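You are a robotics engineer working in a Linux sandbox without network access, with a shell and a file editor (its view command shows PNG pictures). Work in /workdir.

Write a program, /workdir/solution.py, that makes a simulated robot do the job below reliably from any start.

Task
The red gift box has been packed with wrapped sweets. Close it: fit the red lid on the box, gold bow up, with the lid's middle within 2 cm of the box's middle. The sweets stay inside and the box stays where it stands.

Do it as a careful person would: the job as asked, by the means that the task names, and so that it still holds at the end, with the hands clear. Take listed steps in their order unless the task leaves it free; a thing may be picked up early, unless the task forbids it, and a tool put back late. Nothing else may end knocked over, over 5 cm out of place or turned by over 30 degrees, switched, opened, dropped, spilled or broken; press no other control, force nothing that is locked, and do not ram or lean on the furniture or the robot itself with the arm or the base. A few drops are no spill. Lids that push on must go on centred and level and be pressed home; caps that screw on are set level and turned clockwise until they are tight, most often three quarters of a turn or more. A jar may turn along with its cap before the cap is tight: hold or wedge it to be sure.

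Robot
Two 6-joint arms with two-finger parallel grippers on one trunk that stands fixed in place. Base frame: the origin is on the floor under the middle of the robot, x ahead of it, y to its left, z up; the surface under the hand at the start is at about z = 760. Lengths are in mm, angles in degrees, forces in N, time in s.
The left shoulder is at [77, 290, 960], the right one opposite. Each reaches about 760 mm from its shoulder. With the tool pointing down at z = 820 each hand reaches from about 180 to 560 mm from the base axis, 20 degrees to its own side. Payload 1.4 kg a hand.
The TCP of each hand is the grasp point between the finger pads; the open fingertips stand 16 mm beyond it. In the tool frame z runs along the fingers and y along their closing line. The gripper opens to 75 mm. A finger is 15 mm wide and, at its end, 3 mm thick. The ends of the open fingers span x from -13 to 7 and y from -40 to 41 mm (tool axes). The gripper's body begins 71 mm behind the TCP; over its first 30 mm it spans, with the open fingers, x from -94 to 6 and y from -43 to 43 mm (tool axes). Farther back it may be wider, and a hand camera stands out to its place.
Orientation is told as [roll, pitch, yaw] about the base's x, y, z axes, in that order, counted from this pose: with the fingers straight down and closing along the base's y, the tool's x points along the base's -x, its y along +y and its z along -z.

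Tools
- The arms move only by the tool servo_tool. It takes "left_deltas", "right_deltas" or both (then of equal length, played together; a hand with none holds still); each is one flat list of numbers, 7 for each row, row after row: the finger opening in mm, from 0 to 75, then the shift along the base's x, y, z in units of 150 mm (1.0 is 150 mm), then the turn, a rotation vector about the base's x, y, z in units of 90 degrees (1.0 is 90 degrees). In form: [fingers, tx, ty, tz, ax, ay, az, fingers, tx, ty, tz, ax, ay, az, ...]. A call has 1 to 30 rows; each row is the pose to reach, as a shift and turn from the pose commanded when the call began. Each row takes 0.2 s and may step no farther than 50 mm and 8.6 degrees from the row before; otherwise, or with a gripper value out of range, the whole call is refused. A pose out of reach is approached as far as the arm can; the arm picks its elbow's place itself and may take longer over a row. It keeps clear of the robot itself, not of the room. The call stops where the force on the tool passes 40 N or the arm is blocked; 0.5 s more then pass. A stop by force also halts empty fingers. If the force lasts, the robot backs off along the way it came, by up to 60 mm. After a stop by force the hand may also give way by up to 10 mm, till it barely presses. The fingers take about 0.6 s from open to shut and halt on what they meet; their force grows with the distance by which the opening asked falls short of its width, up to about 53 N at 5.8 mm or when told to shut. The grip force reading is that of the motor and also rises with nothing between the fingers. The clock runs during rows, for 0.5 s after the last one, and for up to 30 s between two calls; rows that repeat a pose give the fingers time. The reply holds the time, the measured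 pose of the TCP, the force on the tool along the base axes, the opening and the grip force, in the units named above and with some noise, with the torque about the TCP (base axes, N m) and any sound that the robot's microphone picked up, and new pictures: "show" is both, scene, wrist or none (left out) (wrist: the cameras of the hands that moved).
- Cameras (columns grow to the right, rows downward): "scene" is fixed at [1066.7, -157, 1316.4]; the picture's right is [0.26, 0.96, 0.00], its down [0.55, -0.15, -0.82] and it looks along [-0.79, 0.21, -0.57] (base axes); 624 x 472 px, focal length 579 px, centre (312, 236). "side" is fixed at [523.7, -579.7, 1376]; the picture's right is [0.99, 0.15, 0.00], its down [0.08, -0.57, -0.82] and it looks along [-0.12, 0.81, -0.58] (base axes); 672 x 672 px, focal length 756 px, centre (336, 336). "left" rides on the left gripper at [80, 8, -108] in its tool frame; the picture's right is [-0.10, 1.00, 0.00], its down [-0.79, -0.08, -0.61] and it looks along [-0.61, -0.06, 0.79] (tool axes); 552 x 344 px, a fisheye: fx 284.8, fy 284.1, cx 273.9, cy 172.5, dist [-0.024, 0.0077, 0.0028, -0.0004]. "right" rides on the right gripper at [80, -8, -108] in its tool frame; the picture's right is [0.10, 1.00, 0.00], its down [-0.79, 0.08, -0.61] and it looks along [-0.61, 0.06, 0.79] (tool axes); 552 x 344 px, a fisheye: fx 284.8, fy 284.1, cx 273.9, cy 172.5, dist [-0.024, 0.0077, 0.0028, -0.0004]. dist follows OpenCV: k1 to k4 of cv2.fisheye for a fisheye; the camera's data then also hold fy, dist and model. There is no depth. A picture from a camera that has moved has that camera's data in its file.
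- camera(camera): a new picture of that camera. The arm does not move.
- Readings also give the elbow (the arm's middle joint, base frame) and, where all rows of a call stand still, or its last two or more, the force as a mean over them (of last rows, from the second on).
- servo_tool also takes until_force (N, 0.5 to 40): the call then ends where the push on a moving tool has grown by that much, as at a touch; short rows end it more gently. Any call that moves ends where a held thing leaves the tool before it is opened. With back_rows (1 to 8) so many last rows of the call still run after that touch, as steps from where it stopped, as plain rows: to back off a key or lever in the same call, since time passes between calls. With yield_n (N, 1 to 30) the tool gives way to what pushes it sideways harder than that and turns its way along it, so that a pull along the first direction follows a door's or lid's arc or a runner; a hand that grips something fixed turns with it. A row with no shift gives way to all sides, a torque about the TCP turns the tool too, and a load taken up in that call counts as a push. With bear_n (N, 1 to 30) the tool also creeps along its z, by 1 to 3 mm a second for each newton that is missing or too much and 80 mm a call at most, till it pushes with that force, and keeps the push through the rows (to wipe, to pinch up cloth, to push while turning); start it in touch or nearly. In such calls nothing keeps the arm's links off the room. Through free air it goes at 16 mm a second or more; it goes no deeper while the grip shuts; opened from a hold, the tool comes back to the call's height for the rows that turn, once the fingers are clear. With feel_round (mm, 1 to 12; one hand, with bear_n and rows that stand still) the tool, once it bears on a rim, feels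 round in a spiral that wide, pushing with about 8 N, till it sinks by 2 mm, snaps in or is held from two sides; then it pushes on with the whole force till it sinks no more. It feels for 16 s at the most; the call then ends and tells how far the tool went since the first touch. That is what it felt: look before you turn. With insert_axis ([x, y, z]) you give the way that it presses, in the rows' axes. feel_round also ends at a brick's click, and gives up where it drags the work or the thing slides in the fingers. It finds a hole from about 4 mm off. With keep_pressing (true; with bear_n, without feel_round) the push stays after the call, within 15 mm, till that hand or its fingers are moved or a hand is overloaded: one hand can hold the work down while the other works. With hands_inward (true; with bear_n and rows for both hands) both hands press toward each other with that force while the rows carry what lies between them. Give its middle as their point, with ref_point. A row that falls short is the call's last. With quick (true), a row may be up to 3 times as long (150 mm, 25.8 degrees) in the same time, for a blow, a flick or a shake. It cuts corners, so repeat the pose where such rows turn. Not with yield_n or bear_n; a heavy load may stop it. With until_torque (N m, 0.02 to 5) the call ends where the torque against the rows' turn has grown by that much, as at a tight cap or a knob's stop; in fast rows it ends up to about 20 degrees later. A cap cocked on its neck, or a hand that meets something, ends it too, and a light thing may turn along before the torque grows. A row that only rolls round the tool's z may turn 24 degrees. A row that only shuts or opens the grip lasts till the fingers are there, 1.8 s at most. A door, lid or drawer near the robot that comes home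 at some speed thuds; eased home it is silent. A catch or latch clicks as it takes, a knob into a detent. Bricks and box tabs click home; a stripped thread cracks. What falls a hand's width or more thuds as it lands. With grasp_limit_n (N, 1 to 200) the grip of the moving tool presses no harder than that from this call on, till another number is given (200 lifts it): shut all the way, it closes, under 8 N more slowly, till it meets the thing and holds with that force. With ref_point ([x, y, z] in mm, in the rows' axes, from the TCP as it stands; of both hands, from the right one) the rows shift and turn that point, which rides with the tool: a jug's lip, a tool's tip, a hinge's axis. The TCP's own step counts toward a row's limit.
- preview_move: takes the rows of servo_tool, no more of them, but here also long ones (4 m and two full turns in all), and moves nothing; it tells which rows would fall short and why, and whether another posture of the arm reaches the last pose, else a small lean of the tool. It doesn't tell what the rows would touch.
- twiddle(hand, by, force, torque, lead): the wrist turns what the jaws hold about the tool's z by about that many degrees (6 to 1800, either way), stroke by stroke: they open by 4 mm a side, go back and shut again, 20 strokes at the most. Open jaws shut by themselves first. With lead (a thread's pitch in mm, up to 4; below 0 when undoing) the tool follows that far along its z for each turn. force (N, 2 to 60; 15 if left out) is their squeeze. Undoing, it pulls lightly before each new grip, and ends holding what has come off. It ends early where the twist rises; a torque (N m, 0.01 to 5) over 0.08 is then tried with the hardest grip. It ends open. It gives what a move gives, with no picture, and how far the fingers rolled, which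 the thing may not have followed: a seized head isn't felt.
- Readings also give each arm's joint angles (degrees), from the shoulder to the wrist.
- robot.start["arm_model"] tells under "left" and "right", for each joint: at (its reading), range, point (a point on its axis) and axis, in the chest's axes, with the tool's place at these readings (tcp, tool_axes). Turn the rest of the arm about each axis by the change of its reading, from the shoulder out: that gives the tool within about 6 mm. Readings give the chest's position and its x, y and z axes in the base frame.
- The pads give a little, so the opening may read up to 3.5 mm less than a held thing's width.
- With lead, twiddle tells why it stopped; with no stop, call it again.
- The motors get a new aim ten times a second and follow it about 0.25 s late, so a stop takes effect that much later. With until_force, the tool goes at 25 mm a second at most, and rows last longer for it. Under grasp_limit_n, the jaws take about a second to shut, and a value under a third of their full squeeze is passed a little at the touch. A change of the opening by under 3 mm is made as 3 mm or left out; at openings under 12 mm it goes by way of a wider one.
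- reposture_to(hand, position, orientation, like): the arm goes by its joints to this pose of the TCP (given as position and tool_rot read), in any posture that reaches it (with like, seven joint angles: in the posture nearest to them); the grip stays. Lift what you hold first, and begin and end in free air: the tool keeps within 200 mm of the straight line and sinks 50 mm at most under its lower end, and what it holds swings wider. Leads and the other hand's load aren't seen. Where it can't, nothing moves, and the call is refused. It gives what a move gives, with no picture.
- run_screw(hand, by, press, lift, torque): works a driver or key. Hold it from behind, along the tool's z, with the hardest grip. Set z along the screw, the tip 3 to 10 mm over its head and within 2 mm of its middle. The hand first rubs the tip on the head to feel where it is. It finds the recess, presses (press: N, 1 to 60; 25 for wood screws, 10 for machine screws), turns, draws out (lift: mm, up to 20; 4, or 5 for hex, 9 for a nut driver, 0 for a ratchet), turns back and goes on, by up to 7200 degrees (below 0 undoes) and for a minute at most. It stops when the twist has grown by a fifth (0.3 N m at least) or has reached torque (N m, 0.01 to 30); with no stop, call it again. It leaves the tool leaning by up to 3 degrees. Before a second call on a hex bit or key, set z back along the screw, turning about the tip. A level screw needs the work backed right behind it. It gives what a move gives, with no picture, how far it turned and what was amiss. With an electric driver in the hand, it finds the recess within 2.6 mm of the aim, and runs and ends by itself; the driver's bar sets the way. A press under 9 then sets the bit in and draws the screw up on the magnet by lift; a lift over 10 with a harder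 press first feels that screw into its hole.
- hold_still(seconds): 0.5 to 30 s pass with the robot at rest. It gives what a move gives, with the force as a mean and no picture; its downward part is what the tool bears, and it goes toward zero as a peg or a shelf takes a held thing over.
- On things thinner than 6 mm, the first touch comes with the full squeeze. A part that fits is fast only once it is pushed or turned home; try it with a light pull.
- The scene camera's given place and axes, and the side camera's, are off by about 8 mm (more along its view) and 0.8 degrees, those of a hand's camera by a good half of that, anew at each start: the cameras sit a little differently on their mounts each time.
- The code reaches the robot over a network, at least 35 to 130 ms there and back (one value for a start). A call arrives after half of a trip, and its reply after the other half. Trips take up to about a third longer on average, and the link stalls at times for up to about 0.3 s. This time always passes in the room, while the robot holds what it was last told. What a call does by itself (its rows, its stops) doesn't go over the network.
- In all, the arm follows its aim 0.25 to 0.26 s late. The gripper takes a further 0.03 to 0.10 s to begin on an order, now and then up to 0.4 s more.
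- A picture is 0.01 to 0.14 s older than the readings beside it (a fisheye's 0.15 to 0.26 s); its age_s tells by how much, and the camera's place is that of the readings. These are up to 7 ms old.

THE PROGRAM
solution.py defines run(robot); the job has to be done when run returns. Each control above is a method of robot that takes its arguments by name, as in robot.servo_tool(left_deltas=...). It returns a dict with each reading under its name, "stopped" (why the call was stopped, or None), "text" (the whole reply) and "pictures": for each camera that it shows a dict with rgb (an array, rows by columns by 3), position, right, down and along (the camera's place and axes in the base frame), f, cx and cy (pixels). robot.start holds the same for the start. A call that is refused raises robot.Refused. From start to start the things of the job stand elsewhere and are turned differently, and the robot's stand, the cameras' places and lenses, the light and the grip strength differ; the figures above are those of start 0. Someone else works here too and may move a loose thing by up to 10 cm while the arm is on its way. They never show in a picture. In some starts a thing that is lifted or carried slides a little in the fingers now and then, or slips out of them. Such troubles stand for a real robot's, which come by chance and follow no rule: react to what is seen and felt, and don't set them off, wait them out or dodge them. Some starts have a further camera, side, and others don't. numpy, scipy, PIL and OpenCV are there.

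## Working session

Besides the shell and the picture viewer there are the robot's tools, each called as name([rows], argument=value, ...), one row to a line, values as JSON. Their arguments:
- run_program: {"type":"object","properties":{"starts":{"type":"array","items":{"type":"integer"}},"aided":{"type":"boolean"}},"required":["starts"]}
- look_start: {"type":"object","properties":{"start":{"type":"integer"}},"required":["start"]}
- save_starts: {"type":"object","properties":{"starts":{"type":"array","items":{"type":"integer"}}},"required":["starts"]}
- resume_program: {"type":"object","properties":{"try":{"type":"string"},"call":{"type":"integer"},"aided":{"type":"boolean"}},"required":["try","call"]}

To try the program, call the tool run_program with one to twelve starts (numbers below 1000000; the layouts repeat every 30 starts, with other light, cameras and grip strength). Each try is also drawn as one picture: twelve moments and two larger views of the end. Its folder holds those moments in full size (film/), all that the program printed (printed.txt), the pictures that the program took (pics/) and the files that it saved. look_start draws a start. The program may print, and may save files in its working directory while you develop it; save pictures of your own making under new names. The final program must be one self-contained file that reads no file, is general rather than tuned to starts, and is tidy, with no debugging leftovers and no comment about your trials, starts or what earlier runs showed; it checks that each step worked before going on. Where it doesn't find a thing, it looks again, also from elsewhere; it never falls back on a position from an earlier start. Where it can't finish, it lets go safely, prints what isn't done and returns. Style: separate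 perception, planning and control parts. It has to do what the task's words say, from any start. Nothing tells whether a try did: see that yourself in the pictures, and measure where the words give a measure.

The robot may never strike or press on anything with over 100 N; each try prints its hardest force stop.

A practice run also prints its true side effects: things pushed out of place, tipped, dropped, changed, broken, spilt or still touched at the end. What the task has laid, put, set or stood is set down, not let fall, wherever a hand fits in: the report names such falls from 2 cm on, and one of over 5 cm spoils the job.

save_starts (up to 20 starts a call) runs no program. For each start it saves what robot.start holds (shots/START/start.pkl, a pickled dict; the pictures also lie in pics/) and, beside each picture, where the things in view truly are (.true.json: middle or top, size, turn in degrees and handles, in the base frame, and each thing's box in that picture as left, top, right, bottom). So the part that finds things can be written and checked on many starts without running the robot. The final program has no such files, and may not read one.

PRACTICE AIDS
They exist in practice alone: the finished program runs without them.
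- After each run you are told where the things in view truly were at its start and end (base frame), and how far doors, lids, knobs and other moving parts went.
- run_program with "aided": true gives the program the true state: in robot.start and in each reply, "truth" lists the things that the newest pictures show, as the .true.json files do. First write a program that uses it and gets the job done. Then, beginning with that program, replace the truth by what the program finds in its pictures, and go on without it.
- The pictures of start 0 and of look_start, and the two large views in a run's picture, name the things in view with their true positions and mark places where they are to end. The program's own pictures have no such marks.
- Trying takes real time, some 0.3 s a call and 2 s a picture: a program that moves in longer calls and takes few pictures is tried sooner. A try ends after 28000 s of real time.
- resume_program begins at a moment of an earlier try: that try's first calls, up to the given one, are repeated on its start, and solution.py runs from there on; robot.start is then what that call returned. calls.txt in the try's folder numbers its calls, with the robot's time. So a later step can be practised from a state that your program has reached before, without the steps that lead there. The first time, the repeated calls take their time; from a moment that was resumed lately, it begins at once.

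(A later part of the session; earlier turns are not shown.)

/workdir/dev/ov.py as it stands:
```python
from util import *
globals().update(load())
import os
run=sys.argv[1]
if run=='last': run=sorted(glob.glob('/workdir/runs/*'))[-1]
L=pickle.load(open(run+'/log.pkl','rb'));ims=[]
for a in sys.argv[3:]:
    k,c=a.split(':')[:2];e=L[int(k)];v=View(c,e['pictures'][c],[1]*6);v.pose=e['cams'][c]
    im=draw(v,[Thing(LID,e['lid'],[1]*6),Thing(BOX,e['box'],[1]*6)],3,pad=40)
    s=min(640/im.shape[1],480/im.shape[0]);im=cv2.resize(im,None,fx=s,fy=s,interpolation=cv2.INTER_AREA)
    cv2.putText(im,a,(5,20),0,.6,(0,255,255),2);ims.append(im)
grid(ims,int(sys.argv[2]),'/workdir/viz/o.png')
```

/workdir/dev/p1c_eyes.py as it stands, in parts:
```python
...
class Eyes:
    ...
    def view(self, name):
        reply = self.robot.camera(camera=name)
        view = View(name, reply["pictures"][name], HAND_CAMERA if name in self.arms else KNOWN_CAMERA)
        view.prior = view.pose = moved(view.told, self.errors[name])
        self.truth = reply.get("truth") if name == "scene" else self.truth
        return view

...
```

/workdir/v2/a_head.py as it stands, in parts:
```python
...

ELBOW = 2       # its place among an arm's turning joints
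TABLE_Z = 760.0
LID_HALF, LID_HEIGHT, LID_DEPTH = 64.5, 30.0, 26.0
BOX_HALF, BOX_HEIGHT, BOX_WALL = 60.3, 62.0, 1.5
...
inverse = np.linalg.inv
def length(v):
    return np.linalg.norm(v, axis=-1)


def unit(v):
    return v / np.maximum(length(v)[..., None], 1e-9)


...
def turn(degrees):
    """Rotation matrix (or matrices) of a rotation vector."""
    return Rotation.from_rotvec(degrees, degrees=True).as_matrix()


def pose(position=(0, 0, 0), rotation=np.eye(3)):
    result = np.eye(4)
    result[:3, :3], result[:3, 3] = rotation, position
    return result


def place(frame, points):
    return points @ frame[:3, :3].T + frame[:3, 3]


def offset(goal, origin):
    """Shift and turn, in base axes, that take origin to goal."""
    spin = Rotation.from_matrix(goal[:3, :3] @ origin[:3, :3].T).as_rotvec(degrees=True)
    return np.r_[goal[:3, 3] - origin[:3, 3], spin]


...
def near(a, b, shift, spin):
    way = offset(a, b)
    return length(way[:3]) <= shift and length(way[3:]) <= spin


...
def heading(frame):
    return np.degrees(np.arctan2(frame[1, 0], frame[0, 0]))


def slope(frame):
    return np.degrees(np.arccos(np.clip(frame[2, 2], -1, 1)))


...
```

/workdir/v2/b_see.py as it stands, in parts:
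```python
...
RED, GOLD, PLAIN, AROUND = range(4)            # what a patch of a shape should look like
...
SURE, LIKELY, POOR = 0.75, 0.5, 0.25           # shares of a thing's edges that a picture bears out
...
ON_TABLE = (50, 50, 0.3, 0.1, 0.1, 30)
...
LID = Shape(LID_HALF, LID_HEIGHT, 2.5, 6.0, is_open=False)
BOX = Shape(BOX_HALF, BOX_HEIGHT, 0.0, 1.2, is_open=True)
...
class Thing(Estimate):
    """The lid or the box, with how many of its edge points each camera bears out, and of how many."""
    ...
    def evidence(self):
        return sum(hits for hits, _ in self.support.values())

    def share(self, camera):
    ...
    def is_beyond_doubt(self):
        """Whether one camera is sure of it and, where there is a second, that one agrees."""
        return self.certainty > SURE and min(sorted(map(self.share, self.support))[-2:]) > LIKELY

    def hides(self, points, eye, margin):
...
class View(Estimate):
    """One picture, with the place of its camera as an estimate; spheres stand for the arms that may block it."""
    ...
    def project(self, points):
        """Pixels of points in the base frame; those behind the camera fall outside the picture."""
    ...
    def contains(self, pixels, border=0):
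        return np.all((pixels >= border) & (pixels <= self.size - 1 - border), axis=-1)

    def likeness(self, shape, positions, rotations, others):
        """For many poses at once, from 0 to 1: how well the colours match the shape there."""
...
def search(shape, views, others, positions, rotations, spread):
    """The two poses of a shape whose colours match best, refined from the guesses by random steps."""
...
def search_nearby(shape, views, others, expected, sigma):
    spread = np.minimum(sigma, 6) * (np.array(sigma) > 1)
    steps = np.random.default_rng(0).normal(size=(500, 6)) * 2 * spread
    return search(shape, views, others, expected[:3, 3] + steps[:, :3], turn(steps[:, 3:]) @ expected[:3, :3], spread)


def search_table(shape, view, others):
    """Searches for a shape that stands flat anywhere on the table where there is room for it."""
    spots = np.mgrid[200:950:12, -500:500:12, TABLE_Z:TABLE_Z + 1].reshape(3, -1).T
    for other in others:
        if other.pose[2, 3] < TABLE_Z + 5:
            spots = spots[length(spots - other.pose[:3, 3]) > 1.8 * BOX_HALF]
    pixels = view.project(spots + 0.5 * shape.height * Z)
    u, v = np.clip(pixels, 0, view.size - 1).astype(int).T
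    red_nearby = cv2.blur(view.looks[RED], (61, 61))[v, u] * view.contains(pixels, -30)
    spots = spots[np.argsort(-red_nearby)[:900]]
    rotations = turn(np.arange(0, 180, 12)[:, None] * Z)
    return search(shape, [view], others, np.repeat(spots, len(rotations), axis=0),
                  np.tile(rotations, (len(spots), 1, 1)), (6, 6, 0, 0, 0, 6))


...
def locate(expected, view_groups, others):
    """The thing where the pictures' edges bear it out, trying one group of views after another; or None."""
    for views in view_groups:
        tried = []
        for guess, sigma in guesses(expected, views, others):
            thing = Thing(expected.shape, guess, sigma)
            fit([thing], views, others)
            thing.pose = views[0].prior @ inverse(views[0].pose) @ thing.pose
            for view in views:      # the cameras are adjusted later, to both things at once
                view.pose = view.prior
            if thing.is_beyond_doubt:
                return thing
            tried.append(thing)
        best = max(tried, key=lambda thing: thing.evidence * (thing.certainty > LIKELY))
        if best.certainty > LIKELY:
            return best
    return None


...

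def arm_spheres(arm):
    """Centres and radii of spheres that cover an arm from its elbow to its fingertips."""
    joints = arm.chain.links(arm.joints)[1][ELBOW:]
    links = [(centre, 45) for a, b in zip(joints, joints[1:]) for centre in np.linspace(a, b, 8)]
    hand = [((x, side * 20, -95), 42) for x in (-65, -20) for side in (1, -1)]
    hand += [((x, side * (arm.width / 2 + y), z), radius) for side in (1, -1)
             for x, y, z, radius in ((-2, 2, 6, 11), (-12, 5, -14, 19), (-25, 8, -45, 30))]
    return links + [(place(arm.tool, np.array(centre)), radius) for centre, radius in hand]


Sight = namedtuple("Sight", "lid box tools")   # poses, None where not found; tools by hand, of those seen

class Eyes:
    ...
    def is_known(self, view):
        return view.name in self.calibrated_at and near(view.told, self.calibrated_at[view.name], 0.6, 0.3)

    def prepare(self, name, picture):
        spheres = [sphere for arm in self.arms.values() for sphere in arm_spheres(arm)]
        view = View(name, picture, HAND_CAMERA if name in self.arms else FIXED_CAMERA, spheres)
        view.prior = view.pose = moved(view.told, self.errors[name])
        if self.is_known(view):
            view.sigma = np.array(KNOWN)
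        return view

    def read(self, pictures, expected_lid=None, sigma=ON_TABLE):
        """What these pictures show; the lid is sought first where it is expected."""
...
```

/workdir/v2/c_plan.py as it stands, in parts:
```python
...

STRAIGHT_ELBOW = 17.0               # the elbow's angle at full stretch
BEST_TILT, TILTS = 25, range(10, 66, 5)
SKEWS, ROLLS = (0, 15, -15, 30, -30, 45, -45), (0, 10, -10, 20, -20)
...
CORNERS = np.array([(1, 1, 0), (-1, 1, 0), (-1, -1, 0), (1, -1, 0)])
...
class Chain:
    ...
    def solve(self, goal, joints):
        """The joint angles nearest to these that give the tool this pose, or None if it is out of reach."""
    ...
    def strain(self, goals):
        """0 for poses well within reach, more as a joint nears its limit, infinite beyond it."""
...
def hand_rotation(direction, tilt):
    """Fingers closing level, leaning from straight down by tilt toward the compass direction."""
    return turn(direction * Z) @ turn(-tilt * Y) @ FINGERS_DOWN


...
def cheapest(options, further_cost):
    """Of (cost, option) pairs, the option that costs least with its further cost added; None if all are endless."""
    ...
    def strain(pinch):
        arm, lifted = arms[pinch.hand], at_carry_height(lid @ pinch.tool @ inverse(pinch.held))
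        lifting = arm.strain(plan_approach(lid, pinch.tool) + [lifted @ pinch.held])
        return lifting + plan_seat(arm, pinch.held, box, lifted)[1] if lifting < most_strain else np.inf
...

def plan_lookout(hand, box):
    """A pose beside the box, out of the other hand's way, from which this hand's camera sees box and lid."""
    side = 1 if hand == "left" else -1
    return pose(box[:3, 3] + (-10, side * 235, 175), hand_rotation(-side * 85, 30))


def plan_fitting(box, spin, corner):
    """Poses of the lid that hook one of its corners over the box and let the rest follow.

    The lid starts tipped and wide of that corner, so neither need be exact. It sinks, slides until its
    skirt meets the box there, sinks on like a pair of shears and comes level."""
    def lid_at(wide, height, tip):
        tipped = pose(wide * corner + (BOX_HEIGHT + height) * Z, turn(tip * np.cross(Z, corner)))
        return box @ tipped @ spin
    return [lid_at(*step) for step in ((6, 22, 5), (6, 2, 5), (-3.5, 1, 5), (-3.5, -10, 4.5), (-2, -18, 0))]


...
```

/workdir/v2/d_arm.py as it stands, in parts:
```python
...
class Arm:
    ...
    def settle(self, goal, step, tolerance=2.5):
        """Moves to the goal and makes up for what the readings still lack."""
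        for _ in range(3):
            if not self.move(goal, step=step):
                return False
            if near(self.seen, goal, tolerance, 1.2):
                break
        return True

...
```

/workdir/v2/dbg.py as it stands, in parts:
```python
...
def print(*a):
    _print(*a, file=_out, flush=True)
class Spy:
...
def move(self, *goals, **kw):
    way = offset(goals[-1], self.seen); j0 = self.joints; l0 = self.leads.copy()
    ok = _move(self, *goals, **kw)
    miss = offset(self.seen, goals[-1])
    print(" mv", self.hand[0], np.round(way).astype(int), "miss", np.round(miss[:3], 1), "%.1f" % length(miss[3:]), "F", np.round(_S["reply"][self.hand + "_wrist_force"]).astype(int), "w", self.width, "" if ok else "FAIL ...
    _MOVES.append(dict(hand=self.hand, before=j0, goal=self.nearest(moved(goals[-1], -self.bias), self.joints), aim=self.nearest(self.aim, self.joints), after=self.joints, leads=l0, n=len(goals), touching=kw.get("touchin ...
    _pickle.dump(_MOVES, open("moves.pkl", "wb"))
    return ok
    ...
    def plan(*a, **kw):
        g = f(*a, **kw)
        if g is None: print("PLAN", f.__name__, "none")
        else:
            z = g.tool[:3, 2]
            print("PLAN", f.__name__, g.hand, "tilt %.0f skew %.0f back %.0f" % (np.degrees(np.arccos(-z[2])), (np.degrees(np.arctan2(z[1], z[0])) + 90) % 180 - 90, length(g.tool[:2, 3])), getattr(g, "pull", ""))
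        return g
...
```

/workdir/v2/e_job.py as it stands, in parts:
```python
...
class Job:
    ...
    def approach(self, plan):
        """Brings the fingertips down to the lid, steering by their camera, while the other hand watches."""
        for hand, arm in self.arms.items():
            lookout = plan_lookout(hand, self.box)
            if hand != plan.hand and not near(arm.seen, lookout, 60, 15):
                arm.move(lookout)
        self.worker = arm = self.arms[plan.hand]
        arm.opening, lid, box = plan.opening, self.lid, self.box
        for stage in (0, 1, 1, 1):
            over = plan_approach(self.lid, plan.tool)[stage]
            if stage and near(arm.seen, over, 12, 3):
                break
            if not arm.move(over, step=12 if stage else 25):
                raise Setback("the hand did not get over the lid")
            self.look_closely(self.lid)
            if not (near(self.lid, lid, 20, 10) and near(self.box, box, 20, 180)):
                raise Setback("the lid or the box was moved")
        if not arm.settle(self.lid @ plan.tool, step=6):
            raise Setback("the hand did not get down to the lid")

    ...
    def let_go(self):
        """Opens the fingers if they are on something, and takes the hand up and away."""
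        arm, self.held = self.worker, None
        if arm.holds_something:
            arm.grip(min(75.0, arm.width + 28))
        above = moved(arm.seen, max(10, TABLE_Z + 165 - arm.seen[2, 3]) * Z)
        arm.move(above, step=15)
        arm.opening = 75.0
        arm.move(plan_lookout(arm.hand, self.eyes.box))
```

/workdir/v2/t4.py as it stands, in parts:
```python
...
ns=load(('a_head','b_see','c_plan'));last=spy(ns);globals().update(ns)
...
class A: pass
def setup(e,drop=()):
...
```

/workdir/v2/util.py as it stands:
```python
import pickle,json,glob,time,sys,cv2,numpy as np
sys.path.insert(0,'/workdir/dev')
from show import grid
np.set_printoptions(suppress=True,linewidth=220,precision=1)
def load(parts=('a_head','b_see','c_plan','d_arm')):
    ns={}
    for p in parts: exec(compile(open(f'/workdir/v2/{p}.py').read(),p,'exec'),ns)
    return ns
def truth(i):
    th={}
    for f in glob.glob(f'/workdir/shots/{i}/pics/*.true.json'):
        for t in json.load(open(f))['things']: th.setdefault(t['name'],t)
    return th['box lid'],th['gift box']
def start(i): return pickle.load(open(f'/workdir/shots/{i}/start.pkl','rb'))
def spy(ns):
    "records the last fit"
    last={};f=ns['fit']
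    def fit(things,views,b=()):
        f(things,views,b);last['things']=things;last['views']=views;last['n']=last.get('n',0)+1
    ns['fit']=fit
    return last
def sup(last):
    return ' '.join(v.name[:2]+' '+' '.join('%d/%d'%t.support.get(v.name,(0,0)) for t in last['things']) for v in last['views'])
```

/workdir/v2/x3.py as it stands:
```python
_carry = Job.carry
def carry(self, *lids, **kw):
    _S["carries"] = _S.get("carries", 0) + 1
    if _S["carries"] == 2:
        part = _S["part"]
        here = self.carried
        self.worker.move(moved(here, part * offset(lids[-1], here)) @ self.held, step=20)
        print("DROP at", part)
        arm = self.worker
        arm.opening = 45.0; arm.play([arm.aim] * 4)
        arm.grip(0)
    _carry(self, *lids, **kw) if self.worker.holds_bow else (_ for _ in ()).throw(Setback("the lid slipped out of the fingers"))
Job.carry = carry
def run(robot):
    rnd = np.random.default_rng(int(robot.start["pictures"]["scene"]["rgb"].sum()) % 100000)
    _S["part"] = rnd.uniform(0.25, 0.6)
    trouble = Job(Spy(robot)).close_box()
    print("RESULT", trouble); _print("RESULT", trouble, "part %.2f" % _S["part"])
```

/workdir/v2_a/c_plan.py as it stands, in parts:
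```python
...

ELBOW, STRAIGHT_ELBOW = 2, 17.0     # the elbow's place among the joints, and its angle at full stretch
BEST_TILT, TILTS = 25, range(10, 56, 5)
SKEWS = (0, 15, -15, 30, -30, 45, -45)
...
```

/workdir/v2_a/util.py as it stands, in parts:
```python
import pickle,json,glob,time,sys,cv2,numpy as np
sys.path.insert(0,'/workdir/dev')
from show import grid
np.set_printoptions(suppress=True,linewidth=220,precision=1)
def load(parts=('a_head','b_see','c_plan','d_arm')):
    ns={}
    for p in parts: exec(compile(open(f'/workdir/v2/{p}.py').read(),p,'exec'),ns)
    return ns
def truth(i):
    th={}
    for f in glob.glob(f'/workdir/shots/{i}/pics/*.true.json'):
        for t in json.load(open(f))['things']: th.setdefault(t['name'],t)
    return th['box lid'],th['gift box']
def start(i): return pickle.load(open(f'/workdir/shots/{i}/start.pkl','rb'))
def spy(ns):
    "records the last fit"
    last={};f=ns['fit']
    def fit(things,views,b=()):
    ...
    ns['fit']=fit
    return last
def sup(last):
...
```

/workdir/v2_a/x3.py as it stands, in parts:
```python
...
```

View /workdir/viz/o.png

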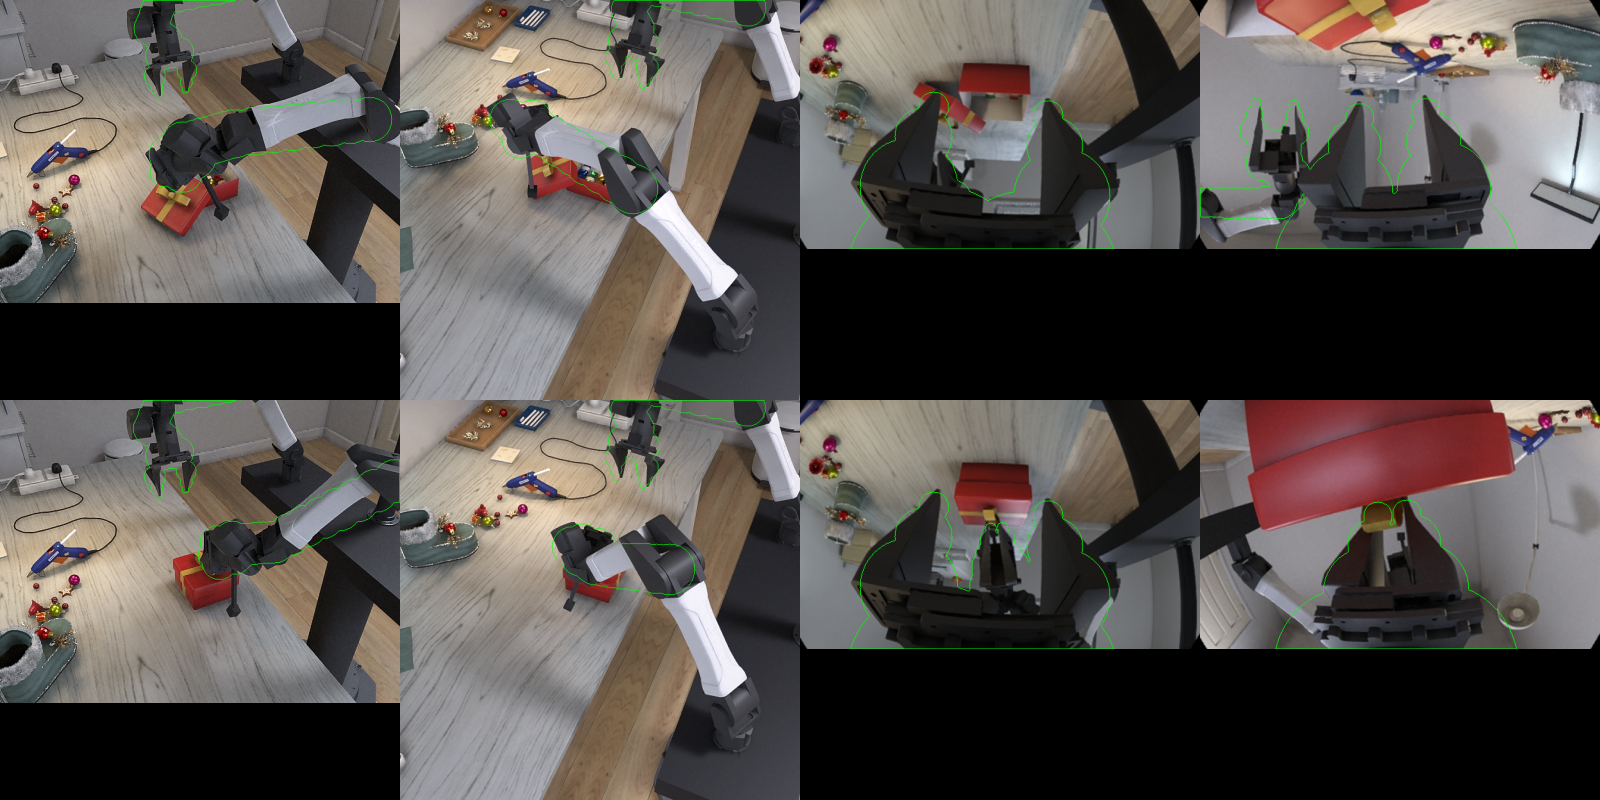

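```bash
cd /workdir && python3 - <<'EOF'
def sub(f,a,b):
    s=open(f).read(); assert s.count(a)==1,(f,a,s.count(a)); open(f,'w').write(s.replace(a,b))
sub('v2/b_see.py','[1][ELBOW:]','[1]')
sub('v2/b_see.py','from its elbow to its fingertips','from its shoulder to its fingertips')
sub('v2/c_plan.py','''STRAIGHT_ELBOW = 17.0               # the elbow's angle at full stretch
''','''ELBOW, STRAIGHT_ELBOW = 2, 17.0     # the elbow's place among the joints, and its angle at full stretch
''')
sub('v2/a_head.py','''ELBOW = 2       # its place among an arm's turning joints
''','')
EOF
cd v2 && export OMP_NUM_THREADS=1 OPENBLAS_NUM_THREADS=1; time python3 t4.py '017*,016*' 2>&1 | cut -c1-170
```

```text
017_start62 n12 minshare 0.91 maxerr 1.3 maxT 1.6
017_start68 n12 minshare 0.86 maxerr 1.4 maxT 2.2
017_start81 n12 minshare 0.90 maxerr 1.2 maxT 2.7
017_start82 n14 minshare 0.67 maxerr 1.7 maxT 4.3
017_start87 n60 minshare 0.73 maxerr 2.5 maxT 4.8
   14 None z831 sc 46/62 17/37 si 39/51 2/7 ri 0/0 38/92 le 35/42 0/50 n14 l
   15 None z831 sc 46/61 18/37 le 35/42 0/49 si 41/53 4/9 ri 0/0 38/92 n14 l
016_start60 n12 minshare 0.91 maxerr 1.3 maxT 3.3
016_start61 n12 minshare 0.76 maxerr 1.4 maxT 3.1
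016_start62 n23 minshare 0.84 maxerr 1.7 maxT 4.3
016_start66 n17 minshare 0.94 maxerr 1.5 maxT 1.8
016_start67 n12 minshare 0.96 maxerr 1.2 maxT 4.1
016_start68 n5 minshare 0.88 maxerr 0.8 maxT 3.0
real	1m30.947s
user	2m55.690s
sys	0m3.132s
```

```bash
cd /workdir/v2 && python3 - <<'EOF'
from t4 import *
import t4
L=pickle.load(open('/workdir/runs/017_start87/log.pkl','rb'))
f=ns['fit']
def fit(things,views,b=()):
    p=[t.pose for t in things];f(things,views,b)
    print([(q[:3,3].round(),t.pose[:3,3].round(),round(slope(t.pose)),t.support) for q,t in zip(p,things)])
ns['fit']=fit
e=L[14];E,pics,s=setup(e);print(s,e['expected'][:3,3],E.box[:3,3],e['tr']['box lid']['centre'])
E.read(pics,e['expected'],s)
EOF
```

```text
(15, 15, 15, 8, 8, 8) [490.6 -58.  804.7] [488.8 -55.9 760. ] [492.0, -52.0, 831.0]
[(array([491., -58., 805.]), array([492., -50., 806.]), 1, {'scene': (61, 67), 'side': (12, 15)})]
[(array([495., -54., 772.]), array([492., -43., 773.]), 3, {'scene': (47, 60), 'side': (33, 45)})]
[(array([489., -56., 760.]), array([494., -57., 760.]), 0, {'scene': (32, 58), 'side': (7, 15)})]
[(array([501., -56., 760.]), array([503., -57., 760.]), 0, {'scene': (13, 81), 'side': (14, 34)})]
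[(array([ 466., -167.,  760.]), array([ 468., -187.,  760.]), 0, {'scene': (12, 60), 'side': (0, 37)})]
[(array([ 458., -183.,  760.]), array([ 475., -188.,  760.]), 0, {'scene': (17, 69), 'side': (0, 40)})]
[(array([500., -58., 760.]), array([504., -61., 760.]), 0, {'scene': (6, 63), 'side': (5, 18)})]
[(array([500., -59., 760.]), array([504., -61., 760.]), 0, {'scene': (7, 63), 'side': (5, 18)})]
[(array([491., -43., 773.]), array([490., -48., 766.]), 3, {'scene': (15, 28), 'side': (38, 48)}), (array([492., -59., 763.]), array([495., -57., 760.]), 0, {'scene': (39, 80), 'side': (8, 15)})]
[(array([490., -48., 766.]), array([489., -48., 766.]), 3, {'right': (2, 18)}), (array([495., -57., 760.]), array([495., -58., 760.]), 0, {'right': (35, 87)})]
[(array([490., -48., 766.]), array([488., -48., 766.]), 3, {'right': (8, 25)}), (array([495., -57., 760.]), array([496., -57., 760.]), 0, {'right': (19, 78)})]
[(array([490., -48., 766.]), array([490., -48., 766.]), 3, {'left': (0, 7)}), (array([495., -57., 760.]), array([495., -57., 760.]), 0, {'left': (4, 82)})]
[(array([490., -48., 766.]), array([490., -48., 768.]), 4, {'left': (35, 40)}), (array([495., -57., 760.]), array([495., -57., 760.]), 0, {'left': (1, 44)})]
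[(array([490., -48., 766.]), array([492., -43., 774.]), 3, {'scene': (46, 62), 'side': (39, 51), 'right': (0, 0), 'left': (35, 42)}), (array([495., -57., 760.]), array([491., -65., 760.]), 0, {'scene': (17, 37), 'side': (2, 7), 'right': (38, 92), 'left': (0, 50)})]
```

```bash
cd /workdir && python3 - <<'EOF'
def sub(f,a,b):
    s=open(f).read(); assert s.count(a)==1,(f,a,s.count(a)); open(f,'w').write(s.replace(a,b))
f='v2/b_see.py'
sub(f,'''        return sum(hits for hits, _ in self.support.values())
''','''        """The edge points borne out, less half of those missed."""
        return sum(hits - 0.5 * (expected - hits) for hits, expected in self.support.values())
''')
sub(f,'''        """Whether one camera is sure of it and, where there is a second, that one agrees."""
        return self.certainty > SURE and min(sorted(map(self.share, self.support))[-2:]) > LIKELY
''','''        """Whether one camera is sure of it, and all of them taken together are too."""
        hits, expected = np.sum(list(self.support.values()), axis=0)
        return self.certainty > SURE and hits > SURE * expected

    def is_sunk_in(self, other):
        """Whether this is the lid with its top down inside the box, where it cannot be."""
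        top = place(inverse(other.pose) @ self.pose, LID_HEIGHT * Z)
        return self.shape is LID and np.abs(top[:2]).max() < BOX_HALF and top[2] < BOX_HEIGHT - 6
''')
sub(f,'''            if thing.is_beyond_doubt:
                return thing
            tried.append(thing)
        best = max(tried, key=lambda thing: thing.evidence * (thing.certainty > LIKELY))
        if best.certainty > LIKELY:
            return best
''','''            if thing.certainty > LIKELY and not any(map(thing.is_sunk_in, others)):
                if thing.is_beyond_doubt:
                    return thing
                likely.append(thing)
        if likely:
            return max(likely, key=lambda thing: thing.evidence)
''')
sub(f,'''        tried = []
        for guess, sigma''','''        likely = []
        for guess, sigma''')
EOF
cd v2 && export OMP_NUM_THREADS=1 OPENBLAS_NUM_THREADS=1; time python3 t4.py '017*,016*,015*,013*,012*' 2>&1 | cut -c1-170 | awk '/^ /{print;next}{printf "%s %s %s %s; ",$1,$4,$6,$8}'
```

```text
017_start62 0.91 1.3 2.1; 017_start68 0.86 1.4 2.1; 017_start81 0.90 1.2 3.3; 017_start82 0.67 1.7 8.0; 017_start87 0.73 24.0 4.5;    40 [-10.1 -24.  -22.5   0.4   0.3] z872 sc 66/77 101/124 si 6/11 47/66 ri 20/39 44/44 le 46/58 1/16 n9 rl
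016_start60 0.91 1.3 3.0; 016_start61 0.76 1.4 3.1; 016_start62 0.84 1.7 4.5; 016_start66 0.94 1.5 1.9; 016_start67 0.96 1.2 4.5; 016_start68 0.88 0.8 3.3; 015_start31 0.95 1.1 1.9; 015_start47 0.95 1.4 1.9; 015_start48 0.90 1.0 2.0; 015_start49 0.96 1.2 1.9; 015_start51 0.93 1.4 1.9; 015_start52 0.94 3.0 1.9;    0 [ 0.9 -3.  -0.1  0.5  0. ] z786 sc 119/120 138/144 ri 69/71 99/113 le 53/54 78/101 si 128/128 159/164 n10 rl
015_start53 0.94 1.2 1.8; 015_start55 0.76 1.1 3.9; 015_start56 0.77 1.2 3.9; 015_start57 0.92 1.2 1.8; 015_start58 0.97 0.8 1.8; 015_start59 0.82 1.1 2.6;    0 None z786 sc 44/46 0/63 ri 51/51 7/7 le 57/58 15/26 si 74/74 2/73 n12 rl
013_start0 0.90 1.2 1.8; 013_start10 0.76 0.8 3.9; 013_start2 0.90 0.8 1.9; 013_start3 0.91 1.1 1.9; 013_start5 0.92 1.3 1.8; 013_start6 0.78 0.9 1.9; 013_start7 0.82 0.9 1.8; 013_start8 0.89 1.1 1.8; 012_start24 0.96 1.0 1.8; 012_start4 0.96 0.9 1.8; 012_start9 0.96 1.1 1.8; 
real	3m32.035s
user	6m50.775s
sys	0m6.820s
```

```bash
cd /workdir/v2 && export OMP_NUM_THREADS=1 OPENBLAS_NUM_THREADS=1; time DROP=side python3 t4.py '017*,016*,015*,013*,012*' 2>&1 | cut -c1-170 | awk '/^ /{print "";print;next}{printf "%s %s %s %s; ",$1,$4,$6,$8}'
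```

```text
017_start62 0.82 1.3 1.6; 017_start68 0.83 1.3 1.7; 017_start81 0.81 1.2 2.5; 017_start82 0.68 2.9 3.8; 017_start87 0.73 2.1 3.9; 016_start60 0.87 1.6 2.0; 016_start61 0.78 33.8 3.0; 
   4 [  8.2 -21.6  -0.4 -33.8  17.4] z824 sc 35/44 24/28 ri 9/33 78/97 le 12/63 53/62 n16 rl

   7 [ 3.7 -0.1 -0.3 -3.4  0.7] z906 sc 18/18 24/32 ri 48/52 96/118 le 70/72 0/0 n6 rl

   8 [ 10.3  -4.9 -14.2 -13.5  13.7] z868 sc 0/0 24/28 ri 79/80 76/81 n6 r
016_start62 0.71 29.0 5.0; 
   7 [-14.2  -4.4 -27.3   1.  -29. ] z814 sc 74/99 29/50 ri 17/63 76/100 le 3/54 46/85 n12 rl
016_start66 0.94 1.6 1.4; 016_start67 0.92 5.2 3.0; 
   6 [-0.  -1.1 -5.2  0.4  2.9] z845 sc 74/110 95/100 ri 64/71 57/75 le 84/86 0/0 n6 rl
016_start68 0.85 1.0 1.8; 015_start31 0.77 1.2 2.7; 015_start47 0.88 1.6 1.6; 015_start48 0.91 1.3 1.6; 015_start49 0.87 2.2 1.5; 015_start51 0.91 1.4 1.6; 015_start52 0.94 4.7 1.5; 
   0 [ 2.2 -4.7 -0.1  0.4  0. ] z786 sc 119/120 138/144 ri 69/71 99/114 le 53/54 78/101 n8 rl
015_start53 0.94 1.3 1.6; 015_start55 0.76 1.5 1.6; 015_start56 0.77 1.1 2.9; 015_start57 0.79 1.3 1.6; 015_start58 0.80 1.1 1.6; 015_start59 0.79 1.3 2.7; 
   0 None z786 sc 50/52 8/70 ri 50/50 11/13 le 73/74 1/9 n10 rl
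013_start0 0.90 1.3 1.6; 013_start10 0.76 0.9 2.8; 013_start2 0.89 1.5 1.6; 013_start3 0.91 1.6 1.6; 013_start5 0.92 1.3 1.7; 013_start6 0.78 0.9 1.6; 013_start7 0.82 1.1 1.6; 013_start8 0.70 1.1 2.8; 012_start24 0.78 1.0 1.6; 012_start4 0.97 1.0 1.6; 012_start9 0.96 1.1 1.6; 
real	2m56.584s
user	5m35.019s
sys	0m9.894s
```

```bash
cd /workdir/v2 && cat > t5.py <<'EOF'
from t4 import *
f=ns['fit']
def fit(things,views,b=()):
    p=[t.pose for t in things];f(things,views,b)
    print(' | '.join('%s %s->%s h%d t%d %s'%('L' if t.shape is LID else 'B',q[:3,3].round().astype(int),t.pose[:3,3].round().astype(int),heading(t.pose)%180,slope(t.pose),' '.join('%s %d/%d'%(k[:2],*v) for k,v in t.support.items())) for q,t in zip(p,things)))
ns['fit']=fit
e=pickle.load(open('/workdir/runs/%s/log.pkl'%sys.argv[1],'rb'))[int(sys.argv[2])];E,pics,s=setup(e,sys.argv[3:]);print(s,[(e['tr'][k]['centre'],e['tr'][k]['yaw']%180,e['tr'][k]['tilt']) for k in('box lid','gift box')])
E.read(pics,e['expected'],s)
EOF
python3 t5.py 015_start59 0 | head -9; python3 t5.py 017_start87 40 | head -5; python3 t5.py 016_start61 4 side | head -12;  python3 t5.py 016_start62 7 side | head -10; cd ..; python3 v2/ov.py 015_start59 2 0:scene:f 0:side:f; cp viz/o.png viz/o1.png; python3 v2/ov.py 016_start61 4 4:scene 4:right 8:scene 8:right; python3 -c "
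import cv2,numpy as np
a=cv2.imread('viz/o1.png');b=cv2.imread('viz/o.png');b=cv2.resize(b,None,fx=a.shape[1]/b.shape[1],fy=a.shape[1]/b.shape[1],interpolation=cv2.INTER_AREA);cv2.imwrite('viz/o.png',np.vstack([a,b]))"
```

```text
(50, 50, 0.3, 0.1, 0.1, 30) [([662.0, 3.0, 786.0], 170.0, 0), ([440.0, -50.0, 791.0], 90.0, 0)]
L [643  11 760]->[659   3 760] h169 t0 sc 113/115
B [ 700 -156  760]->[ 709 -142  760] h158 t0 sc 5/49
B [559  58 760]->[554  26 760] h169 t0 sc 20/58
B [744 -14 760]->[875 -22 760] h4 t0 ri 37/46
L [655   6 770]->[659   5 760] h169 t0 sc 58/60 | B [842   4 699]->[744 -14 760] h9 t0 ri 37/46 sc 0/36
L [659   5 760]->[660   5 760] h169 t0 ri 50/50 | B [744 -14 760]->[743 -15 760] h10 t0 ri 3/18
L [659   5 760]->[660   5 760] h169 t0 ri 50/50 | B [744 -14 760]->[743 -15 760] h10 t0 ri 3/18
L [659   5 760]->[659   5 760] h170 t0 le 75/83 | B [744 -14 760]->[744 -14 760] h9 t0 le 0/11
(15, 15, 15, 8, 8, 8) [([485.0, -46.0, 872.0], 89.0, 9), ([491.0, -53.0, 791.0], 89.0, 0)]
L [485 -48 845]->[482 -59 835] h89 t9 sc 78/90 si 2/17
L [493 -61 813]->[478 -72 824] h89 t10 sc 65/77 si 6/11
B [490 -53 760]->[490 -53 760] h89 t0 sc 101/124 si 46/64
L [478 -72 825]->[477 -72 824] h89 t10 sc 65/77 si 6/11 | B [490 -53 760]->[490 -52 760] h89 t0 sc 101/124 si 46/65
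(20, 20, 20, 10, 10, 10) [([508.0, 56.0, 824.0], 102.0, 29), ([440.0, 0.0, 791.0], 90.0, 0)]
L [603  70 846]->[591  68 841] h101 t0 sc 0/85
L [605  58 861]->[605  58 861] h80 t34 sc 0/30
L [944 244 760]->[944 244 760] h72 t0 sc 0/0
L [944 241 760]->[944 241 760] h71 t0 sc 0/0
L [503  71 784]->[505  65 772] h155 t47 sc 32/50
L [499  51 800]->[498  31 798] h67 t46 sc 33/44
B [432   6 760]->[432   6 760] h89 t0 sc 24/28
B [429  -5 760]->[432   6 760] h89 t0 sc 24/28
B [483 160 760]->[498 142 760] h83 t0 sc 3/30
B [484 158 760]->[497 142 760] h83 t0 sc 3/30
L [498  31 798]->[498  31 798] h67 t46 sc 33/44 | B [432   6 760]->[432   6 760] h89 t0 sc 24/28
(50, 50, 0.3, 0.1, 0.1, 30) [([514.0, -42.0, 814.0], 92.0, 29), ([390.0, -50.0, 791.0], 90.0, 0)]
L [495 -45 760]->[488 -44 760] h93 t0 sc 74/96
B [385 -48 760]->[379 -54 760] h82 t0 sc 37/87
B [377 -59 760]->[379 -54 760] h82 t0 sc 39/87
B [355 -82 760]->[372 -66 760] h177 t0 sc 18/50
B [367 -92 760]->[372 -66 760] h177 t0 sc 19/50
B [385 -48 760]->[387 -47 760] h89 t0 ri 77/99
L [488 -45 761]->[489 -44 760] h93 t0 sc 74/91 | B [387 -49 760]->[391 -51 760] h85 t0 ri 77/99 sc 37/78
L [489 -44 760]->[492 -45 761] h93 t0 ri 19/54 | B [391 -51 760]->[388 -51 760] h87 t0 ri 71/100
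L [489 -44 760]->[491 -44 761] h93 t0 ri 13/47 | B [391 -51 760]->[390 -52 760] h86 t0 ri 75/109
```

View /workdir/viz/o.png

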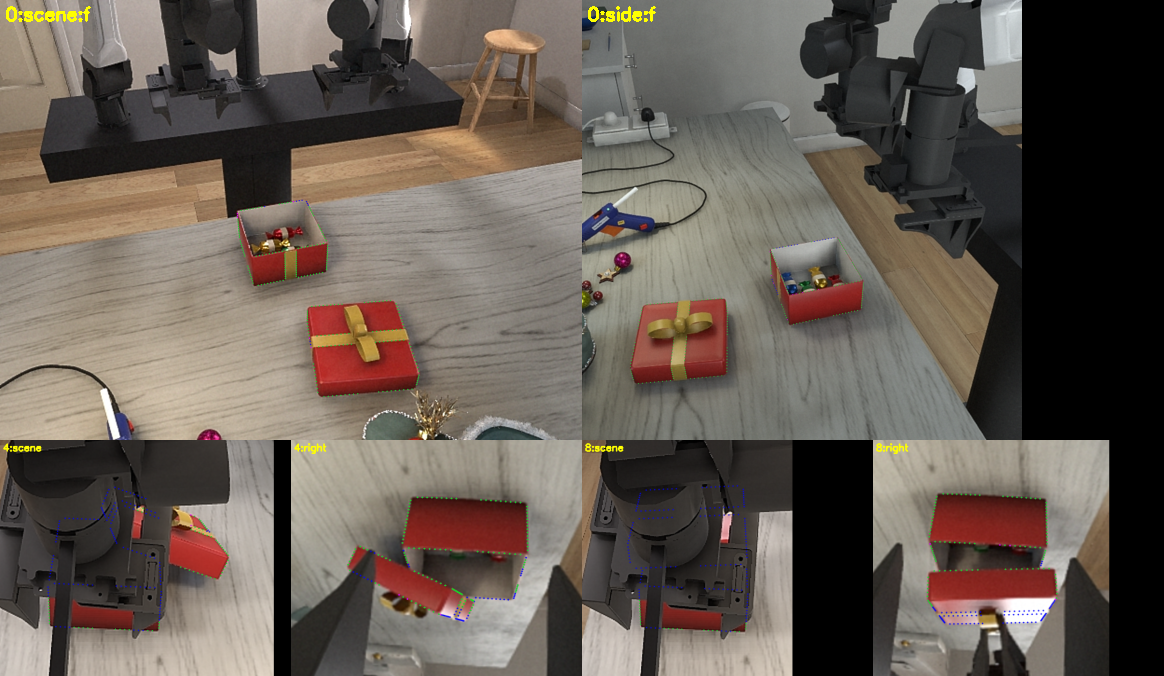

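```bash
cd /workdir/v2 && python3 - <<'EOF'
from t4 import *
for r in('016_start61','017_start87','015_start48'):
    L=pickle.load(open('/workdir/runs/%s/log.pkl'%r,'rb'))
    T=[View('right',e['pictures']['right'],[1]*6).told for e in L[:13]]
    print(r,[('%.1f/%.2f'%(length(offset(a,b)[:3]),length(offset(a,b)[3:]))) for a,b in zip(T[2:],T[1:])])
    print('   err',[np.round(offset(e['cams']['right'],t)[3:],1).tolist() for e,t in zip(L[1:8],T[1:]) if 'right' in e['cams']])
e=pickle.load(open('/workdir/runs/015_start59/log.pkl','rb'))[0];E,pics,s=setup(e);v=E.prepare('scene',pics['scene'])
lid=Thing(LID,pose([659,3,760],turn(169*Z)),ON_TABLE)
for p,h in(((437,-50),90),((443,-46),96),((700,-156),158),((559,58),169)): print(p,v.likeness(BOX,np.array([[*p,760.]]),turn(np.array([h*Z])),[lid]))
import os
az=[]
for i in range(40):
    s=start(i);l,b=truth(i);az.append([int(np.degrees(np.arctan2(*(np.array(s['pictures'][c]['position'])-b['centre'])[1::-1]))) if c in s['pictures'] else None for c in('scene','side')])
print(az)
EOF
```

```text
016_start61 ['0.2/0.03', '0.3/0.04', '0.3/0.04', '0.1/0.02', '0.1/0.01', '0.1/0.01', '0.1/0.02', '0.1/0.01', '0.1/0.01', '0.1/0.02']
   err [[0.2, 0.3, 3.1], [0.2, 0.3, 3.1], [0.2, 0.3, 3.1], [0.3, 0.1, 2.9], [0.3, 0.1, 2.9], [0.3, 0.1, 2.9], [0.3, 0.0, 3.0]]
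017_start87 ['0.3/0.04', '0.4/0.05', '0.1/0.03', '0.2/0.02', '0.1/0.01', '0.1/0.02', '0.1/0.02', '0.2/0.04', '0.1/0.02', '0.0/0.01', '0.2/0.03']
   err [[1.8, 0.2, -0.3], [1.9, 0.2, -0.4], [1.5, 0.1, -0.3], [1.5, 0.1, -0.2], [1.5, 0.1, -0.3], [1.5, 0.1, -0.3], [1.5, 0.1, -0.3]]
015_start48 ['0.1/0.01', '0.3/0.03', '0.2/0.02', '0.4/0.02', '0.1/0.02', '0.1/0.01', '0.1/0.01', '0.1/0.01', '0.2/0.01']
   err [[2.2, -0.0, -0.7], [2.2, -0.0, -0.8], [2.2, -0.0, -0.7], [2.4, -0.0, -0.9], [2.5, -0.0, -0.9], [2.5, -0.1, -0.9], [2.1, 0.0, -0.7]]
(437, -50) [0.6]
(443, -46) [0.6]
(700, -156) [0.7]
(559, 58) [0.7]
[[-14, -81], [-4, 82], [-22, 41], [13, -77], [0, -125], [1, -89], [24, -112], [31, -104], [16, -55], [3, -89], [14, -100], [49, -39], [23, -43], [-17, 49], [21, -43], [-14, 48], [57, -28], [26, 110], [-22, 43], [21, -94], [-15, 47], [-12, 52], [43, 85], [10, -79], [23, -91], [0, -95], [28, -37], [65, -18], [26, -66], [-9, -78], [24, 90], [51, -15], [37, -75], [24, 127], [29, -108], [-14, -83], [30, -35], [67, 1], [17, 79], [-3, 63]]
```

```bash
cd /workdir/v2 && python3 - <<'EOF'
from t4 import *
np.set_printoptions(precision=2)
e=pickle.load(open('/workdir/runs/015_start59/log.pkl','rb'))[0];E,pics,s=setup(e);v=E.prepare('scene',pics['scene'])
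lid=Thing(LID,pose([659,3,760],turn(169*Z)),ON_TABLE)
T=search_nearby(BOX,[v],[lid],pose([440,-50,760],turn(90*Z)),ON_TABLE)[0]
print(T[:3,3],heading(T),v.likeness(BOX,T[None,:3,3],T[None,:3,:3],[lid]))
spots = np.mgrid[200:950:12, -500:500:12, TABLE_Z:TABLE_Z + 1].reshape(3, -1).T
spots = spots[length(spots - lid.pose[:3, 3]) > 1.8 * BOX_HALF]
pixels = v.project(spots + 31 * Z);u, w = np.clip(pixels, 0, v.size - 1).astype(int).T
rn = cv2.blur(v.looks[RED], (61, 61))[w, u] * v.contains(pixels, -30)
k=length(spots-T[:3,3]).argmin();print('rank',np.sum(rn>rn[k]),rn[k],spots[k])
sp=spots[np.argsort(-rn)[:900]];R=turn(np.arange(0,180,12)[:,None]*Z);P=np.repeat(sp,len(R),axis=0);RR=np.tile(R,(len(sp),1,1))
sc=v.likeness(BOX,P,RR,[lid]);nearby=length(P-T[:3,3])<25;print(sc[nearby].max(),np.sum(sc>sc[nearby].max()),sc.max(),P[sc.argmax()])
EOF
```

```text
[427.78 -41.07 760.  ] 89.65876477826816 [0.95]
rank 37 0.37178674 [428. -44. 760.]
0.8456921912076181 67 0.9111111149375821 [560.  52. 760.]
```

```bash
cd /workdir && python3 - <<'EOF'
def sub(f,a,b):
    s=open(f).read(); assert s.count(a)==1,(f,a,s.count(a)); open(f,'w').write(s.replace(a,b))
f='v2/b_see.py'
sub(f,'self.calibrated_at[view.name], 0.6, 0.3)','self.calibrated_at[view.name], 4, 0.8)')
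sub(f,'''    """Searches for a shape that stands flat anywhere on the table where there is room for it."""''',
'''    """Searches for a shape that stands flat on the table where there is room for it, one place after another."""''')
sub(f,'''    return search(shape, [view], others, np.repeat(spots, len(rotations), axis=0),
                  np.tile(rotations, (len(spots), 1, 1)), (6, 6, 0, 0, 0, 6))
''','''    for _ in range(3):
        found = search(shape, [view], others, np.repeat(spots, len(rotations), axis=0),
                       np.tile(rotations, (len(spots), 1, 1)), (6, 6, 0, 0, 0, 6))
        yield from found
        spots = spots[length(spots - found[0][:3, 3]) > 60]
''')
s=open(f).read()
a=s.index('def arm_spheres'); b=s.index('Sight = namedtuple')
s=s[:a]+'''def arm_spheres(chain, joints, opening):
    """Centres and radii of spheres that cover an arm from its shoulder to its fingertips."""
    tool, points, _ = chain.links(joints)
    links = [(centre, 45) for a, b in zip(points, points[1:]) for centre in np.linspace(a, b, 8)]
    hand = [((x, side * 20, -95), 42) for x in (-65, -20) for side in (1, -1)]
    hand += [((x, side * (opening / 2 + y), z), radius) for side in (1, -1)
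             for x, y, z, radius in ((-2, 2, 6, 11), (-12, 5, -14, 19), (-25, 8, -45, 30))]
    return links + [(place(tool, np.array(centre)), radius) for centre, radius in hand]


'''+s[b:]
s=s.replace('for sphere in arm_spheres(arm)]','for sphere in arm_spheres(arm.chain, arm.joints, arm.width)]')
open(f,'w').write(s)
f='v2/c_plan.py'
s=open(f).read()
a=s.index('def plan_lookout'); b=s.index('def plan_fitting')
s=s[:a]+'''def plan_lookout(arm, box, cameras):
    """A pose beside the box from which this hand's camera sees it, out of the way of the cameras at these places."""
    def hindrance(tool):
        joints = arm.chain.solve(tool, arm.chain.rest)
        if joints is None:
            return np.inf
        spheres = arm_spheres(arm.chain, joints, 75.0)
        return sum(any(length(np.cross(centre - corner, unit(camera - corner))) < radius for centre, radius in spheres)
                   for camera in cameras for corner in place(box, BOX_HALF * CORNERS + BOX_HEIGHT * Z))

    inward = -np.sign(arm.chain.shoulder[1])
    return cheapest([(abs(direction - 85) / 20, pose(box[:3, 3] + turn(inward * direction * Z) @ (-235, 0, 175),
                                                     hand_rotation(inward * direction, 30)))
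                     for direction in (85, 70, 55, 100, 115)], hindrance)


'''+s[b:]
open(f,'w').write(s)
f='v2/e_job.py'
sub(f,'''            lookout = plan_lookout(hand, self.box)
            if hand != plan.hand and not near(arm.seen, lookout, 60, 15):
                arm.move(lookout)
''','''            if hand != plan.hand:
                self.stand_by(arm)
''')
sub(f,'''        arm.move(plan_lookout(arm.hand, self.eyes.box))
''','''        self.stand_by(arm)

    def stand_by(self, arm):
        """Takes a hand to its lookout beside the box, unless it is about there."""
        cameras = [picture["position"] for name, picture in self.robot.start["pictures"].items()
                   if name not in self.arms]
        lookout = plan_lookout(arm, self.eyes.box, np.array(cameras))
        if lookout is not None and not near(arm.seen, lookout, 70, 18):
            arm.move(lookout)
''')
EOF
cd v2; cat > t6.py <<'EOF'
from t4 import *
from collections import Counter
C=Counter()
for run in sorted(glob.glob('/workdir/runs/01[3567]*')):
    e=pickle.load(open(run+'/log.pkl','rb'))[0];B=e['box'];cams=np.array([e['pictures'][c]['position'] for c in('scene','side')]);o=[]
    for h in chains:
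        a=A();a.chain=chains[h];T=plan_lookout(a,B,cams);o.append(round(np.degrees(np.arctan2(T[1,2],T[0,2]))))
        C[h,o[-1],round(a.chain.strain([T]))]+=1
    print(run[-7:],[int(np.degrees(np.arctan2(*(c-B[:3,3])[1::-1]))) for c in cams],o,end='; ')
print(C)
EOF
export OMP_NUM_THREADS=1 OPENBLAS_NUM_THREADS=1; python3 t6.py;  time DROP=side python3 t4.py '017*,016*,015_start59' 2>&1 | cut -c1-170 | awk '/^ /{print "";print;next}{printf "%s %s %s %s; ",$1,$4,$6,$8}'
```

```text
_start0 [-14, -81] [-85, 55]; start10 [14, -100] [-85, 100]; _start2 [-22, 41] [-85, 85]; _start3 [13, -77] [-85, 70]; _start5 [1, -89] [-85, 55]; _start6 [24, -113] [-85, 55]; _start7 [32, -104] [-85, 100]; _start8 [16, -54] [-85, 85]; start31 [50, -15] [-85, 85]; start47 [-2, 85] [-55, 85]; start48 [10, 52] [-85, 85]; start49 [15, -103] [-85, 85]; start51 [-4, -72] [-85, 70]; start52 [-17, 46] [-85, 85]; start53 [0, 86] [-55, 85]; start55 [17, -74] [-85, 70]; start56 [14, -74] [-85, 70]; start57 [-9, 54] [-85, 85]; start58 [15, -79] [-85, 85]; start59 [-13, 71] [-70, 85]; start60 [-33, 33] [-85, 85]; start61 [-87, 25] [-85, 55]; start62 [14, 55] [-85, 85]; start66 [20, -70] [-85, 85]; start67 [-2, 42] [-85, 85]; start68 [-20, 45] [-85, 85]; start62 [14, 55] [-85, 85]; start68 [-20, 45] [-85, 85]; start81 [-17, 113] [-85, 85]; start82 [27, -84] [-85, 55]; start87 [62, 113] [-55, 85]; Counter({('left', -85, 0): 9, ('left', -85, 3): 7, ('right', 55, 0): 5, ('right', 70, 0): 4, ('right', 85, 6): 3, ('left', -55, 0): 3, ('right', 85, 0): 3, ('left', -85, 2): 3, ('left', -85, 10): 2, ('left', -85, 21): 2, ('right', 85, 10): 2, ('right', 85, 22): 2, ('left', -85, 1): 2, ('right', 85, 3): 2, ('right', 85, 11): 2, ('right', 100, 79): 1, ('right', 100, 28): 1, ('right', 85, 2): 1, ('right', 85, 9):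 1, ('left', -85, 20): 1, ('left', -85, 9): 1, ('right', 85, 8): 1, ('right', 85, 23): 1, ('left', -70, 0): 1, ('right', 85, 1): 1, ('right', 85, 4): 1})
017_start62 0.82 1.2 1.7; 017_start68 0.83 1.3 1.6; 017_start81 0.80 1.2 5.6; 017_start82 0.64 2.9 8.9; 017_start87 0.73 2.1 9.1; 016_start60 0.87 1.6 5.4; 016_start61 0.78 27.1 5.3; 
   4 [ 22.2   7.8 -13.2 -27.1   2. ] z824 sc 20/32 24/28 ri 42/54 78/100 le 6/51 51/70 n20 rl

   7 [ 3.7 -0.1 -0.3 -3.4  0.7] z906 sc 18/18 24/32 ri 48/52 96/118 le 70/72 0/0 n6 rl

   8 [ 10.3  -4.9 -14.2 -13.5  13.7] z868 sc 0/0 24/28 ri 79/80 76/81 n6 r
016_start62 0.71 1.9 11.1; 016_start66 0.94 1.6 1.6; 016_start67 0.92 5.2 5.5; 
   5 [-0.3 -0.9 -4.6  0.6  2.5] z845 sc 79/110 96/101 ri 44/74 55/73 le 77/77 0/0 n21 rl

   6 [-0.  -1.1 -5.2  0.4  2.9] z845 sc 74/110 95/100 ri 64/71 57/75 le 84/86 0/0 n6 rl
016_start68 0.86 0.8 5.2; 015_start59 0.79 1.3 6.1; 
real	3m8.721s
user	5m55.383s
sys	0m17.943s
```

```bash
cd /workdir && python3 - <<'EOF'
def sub(f,a,b):
    s=open(f).read(); assert s.count(a)==1,(f,a,s.count(a)); open(f,'w').write(s.replace(a,b))
f='v2/c_plan.py'
sub(f,'''        return sum(any(length(np.cross(centre - corner, unit(camera - corner))) < radius for centre, radius in spheres)
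                   for camera in cameras for corner in place(box, BOX_HALF * CORNERS + BOX_HEIGHT * Z))
''','''        hidden = [any(length(np.cross(centre - corner, unit(camera - corner))) < radius for centre, radius in spheres)
                  for camera in cameras for corner in place(box, BOX_HALF * CORNERS + BOX_HEIGHT * Z)]
        return sum(hidden) + 0.03 * arm.chain.strain([tool])
''')
EOF
cat > v2/noside.py <<'EOF'
_spy_init = Spy.__init__
def _init(s, r):
    _spy_init(s, r); s.start = dict(r.start); s.start["pictures"] = {k: v for k, v in r.start["pictures"].items() if k != "side"}
Spy.__init__ = _init
EOF
sed -i 's/rnd.uniform(0.25, 0.6)/rnd.uniform(0.35, 0.7)/' v2/x3.py; sh mk.sh dbg.py noside.py x3.py
cat > chk.py <<'EOF'
import sys,glob,pickle,numpy as np
for run in sorted(glob.glob('/workdir/runs/'+sys.argv[1]+'*')):
    L=pickle.load(open(run+'/log.pkl','rb'));er=[]
    for k,e in enumerate(L):
        if 'box lid' not in e['tr'] or 'gift box' not in e['tr']: continue
        l,b=e['tr']['box lid'],e['tr']['gift box']
        if e['lid'] is None or e['box'] is None: er.append('%d:None'%k);continue
        d=(e['lid']@[0,0,26,1]-e['box']@[0,0,31,1])[:3]-(np.array(l['centre'])-b['centre'])
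        if np.abs(d).max()>3: er.append('%d:%s'%(k,d.round()))
    print(run.split('/')[-1],'vision outliers:',er)
EOF
```

```text
(no output)
```

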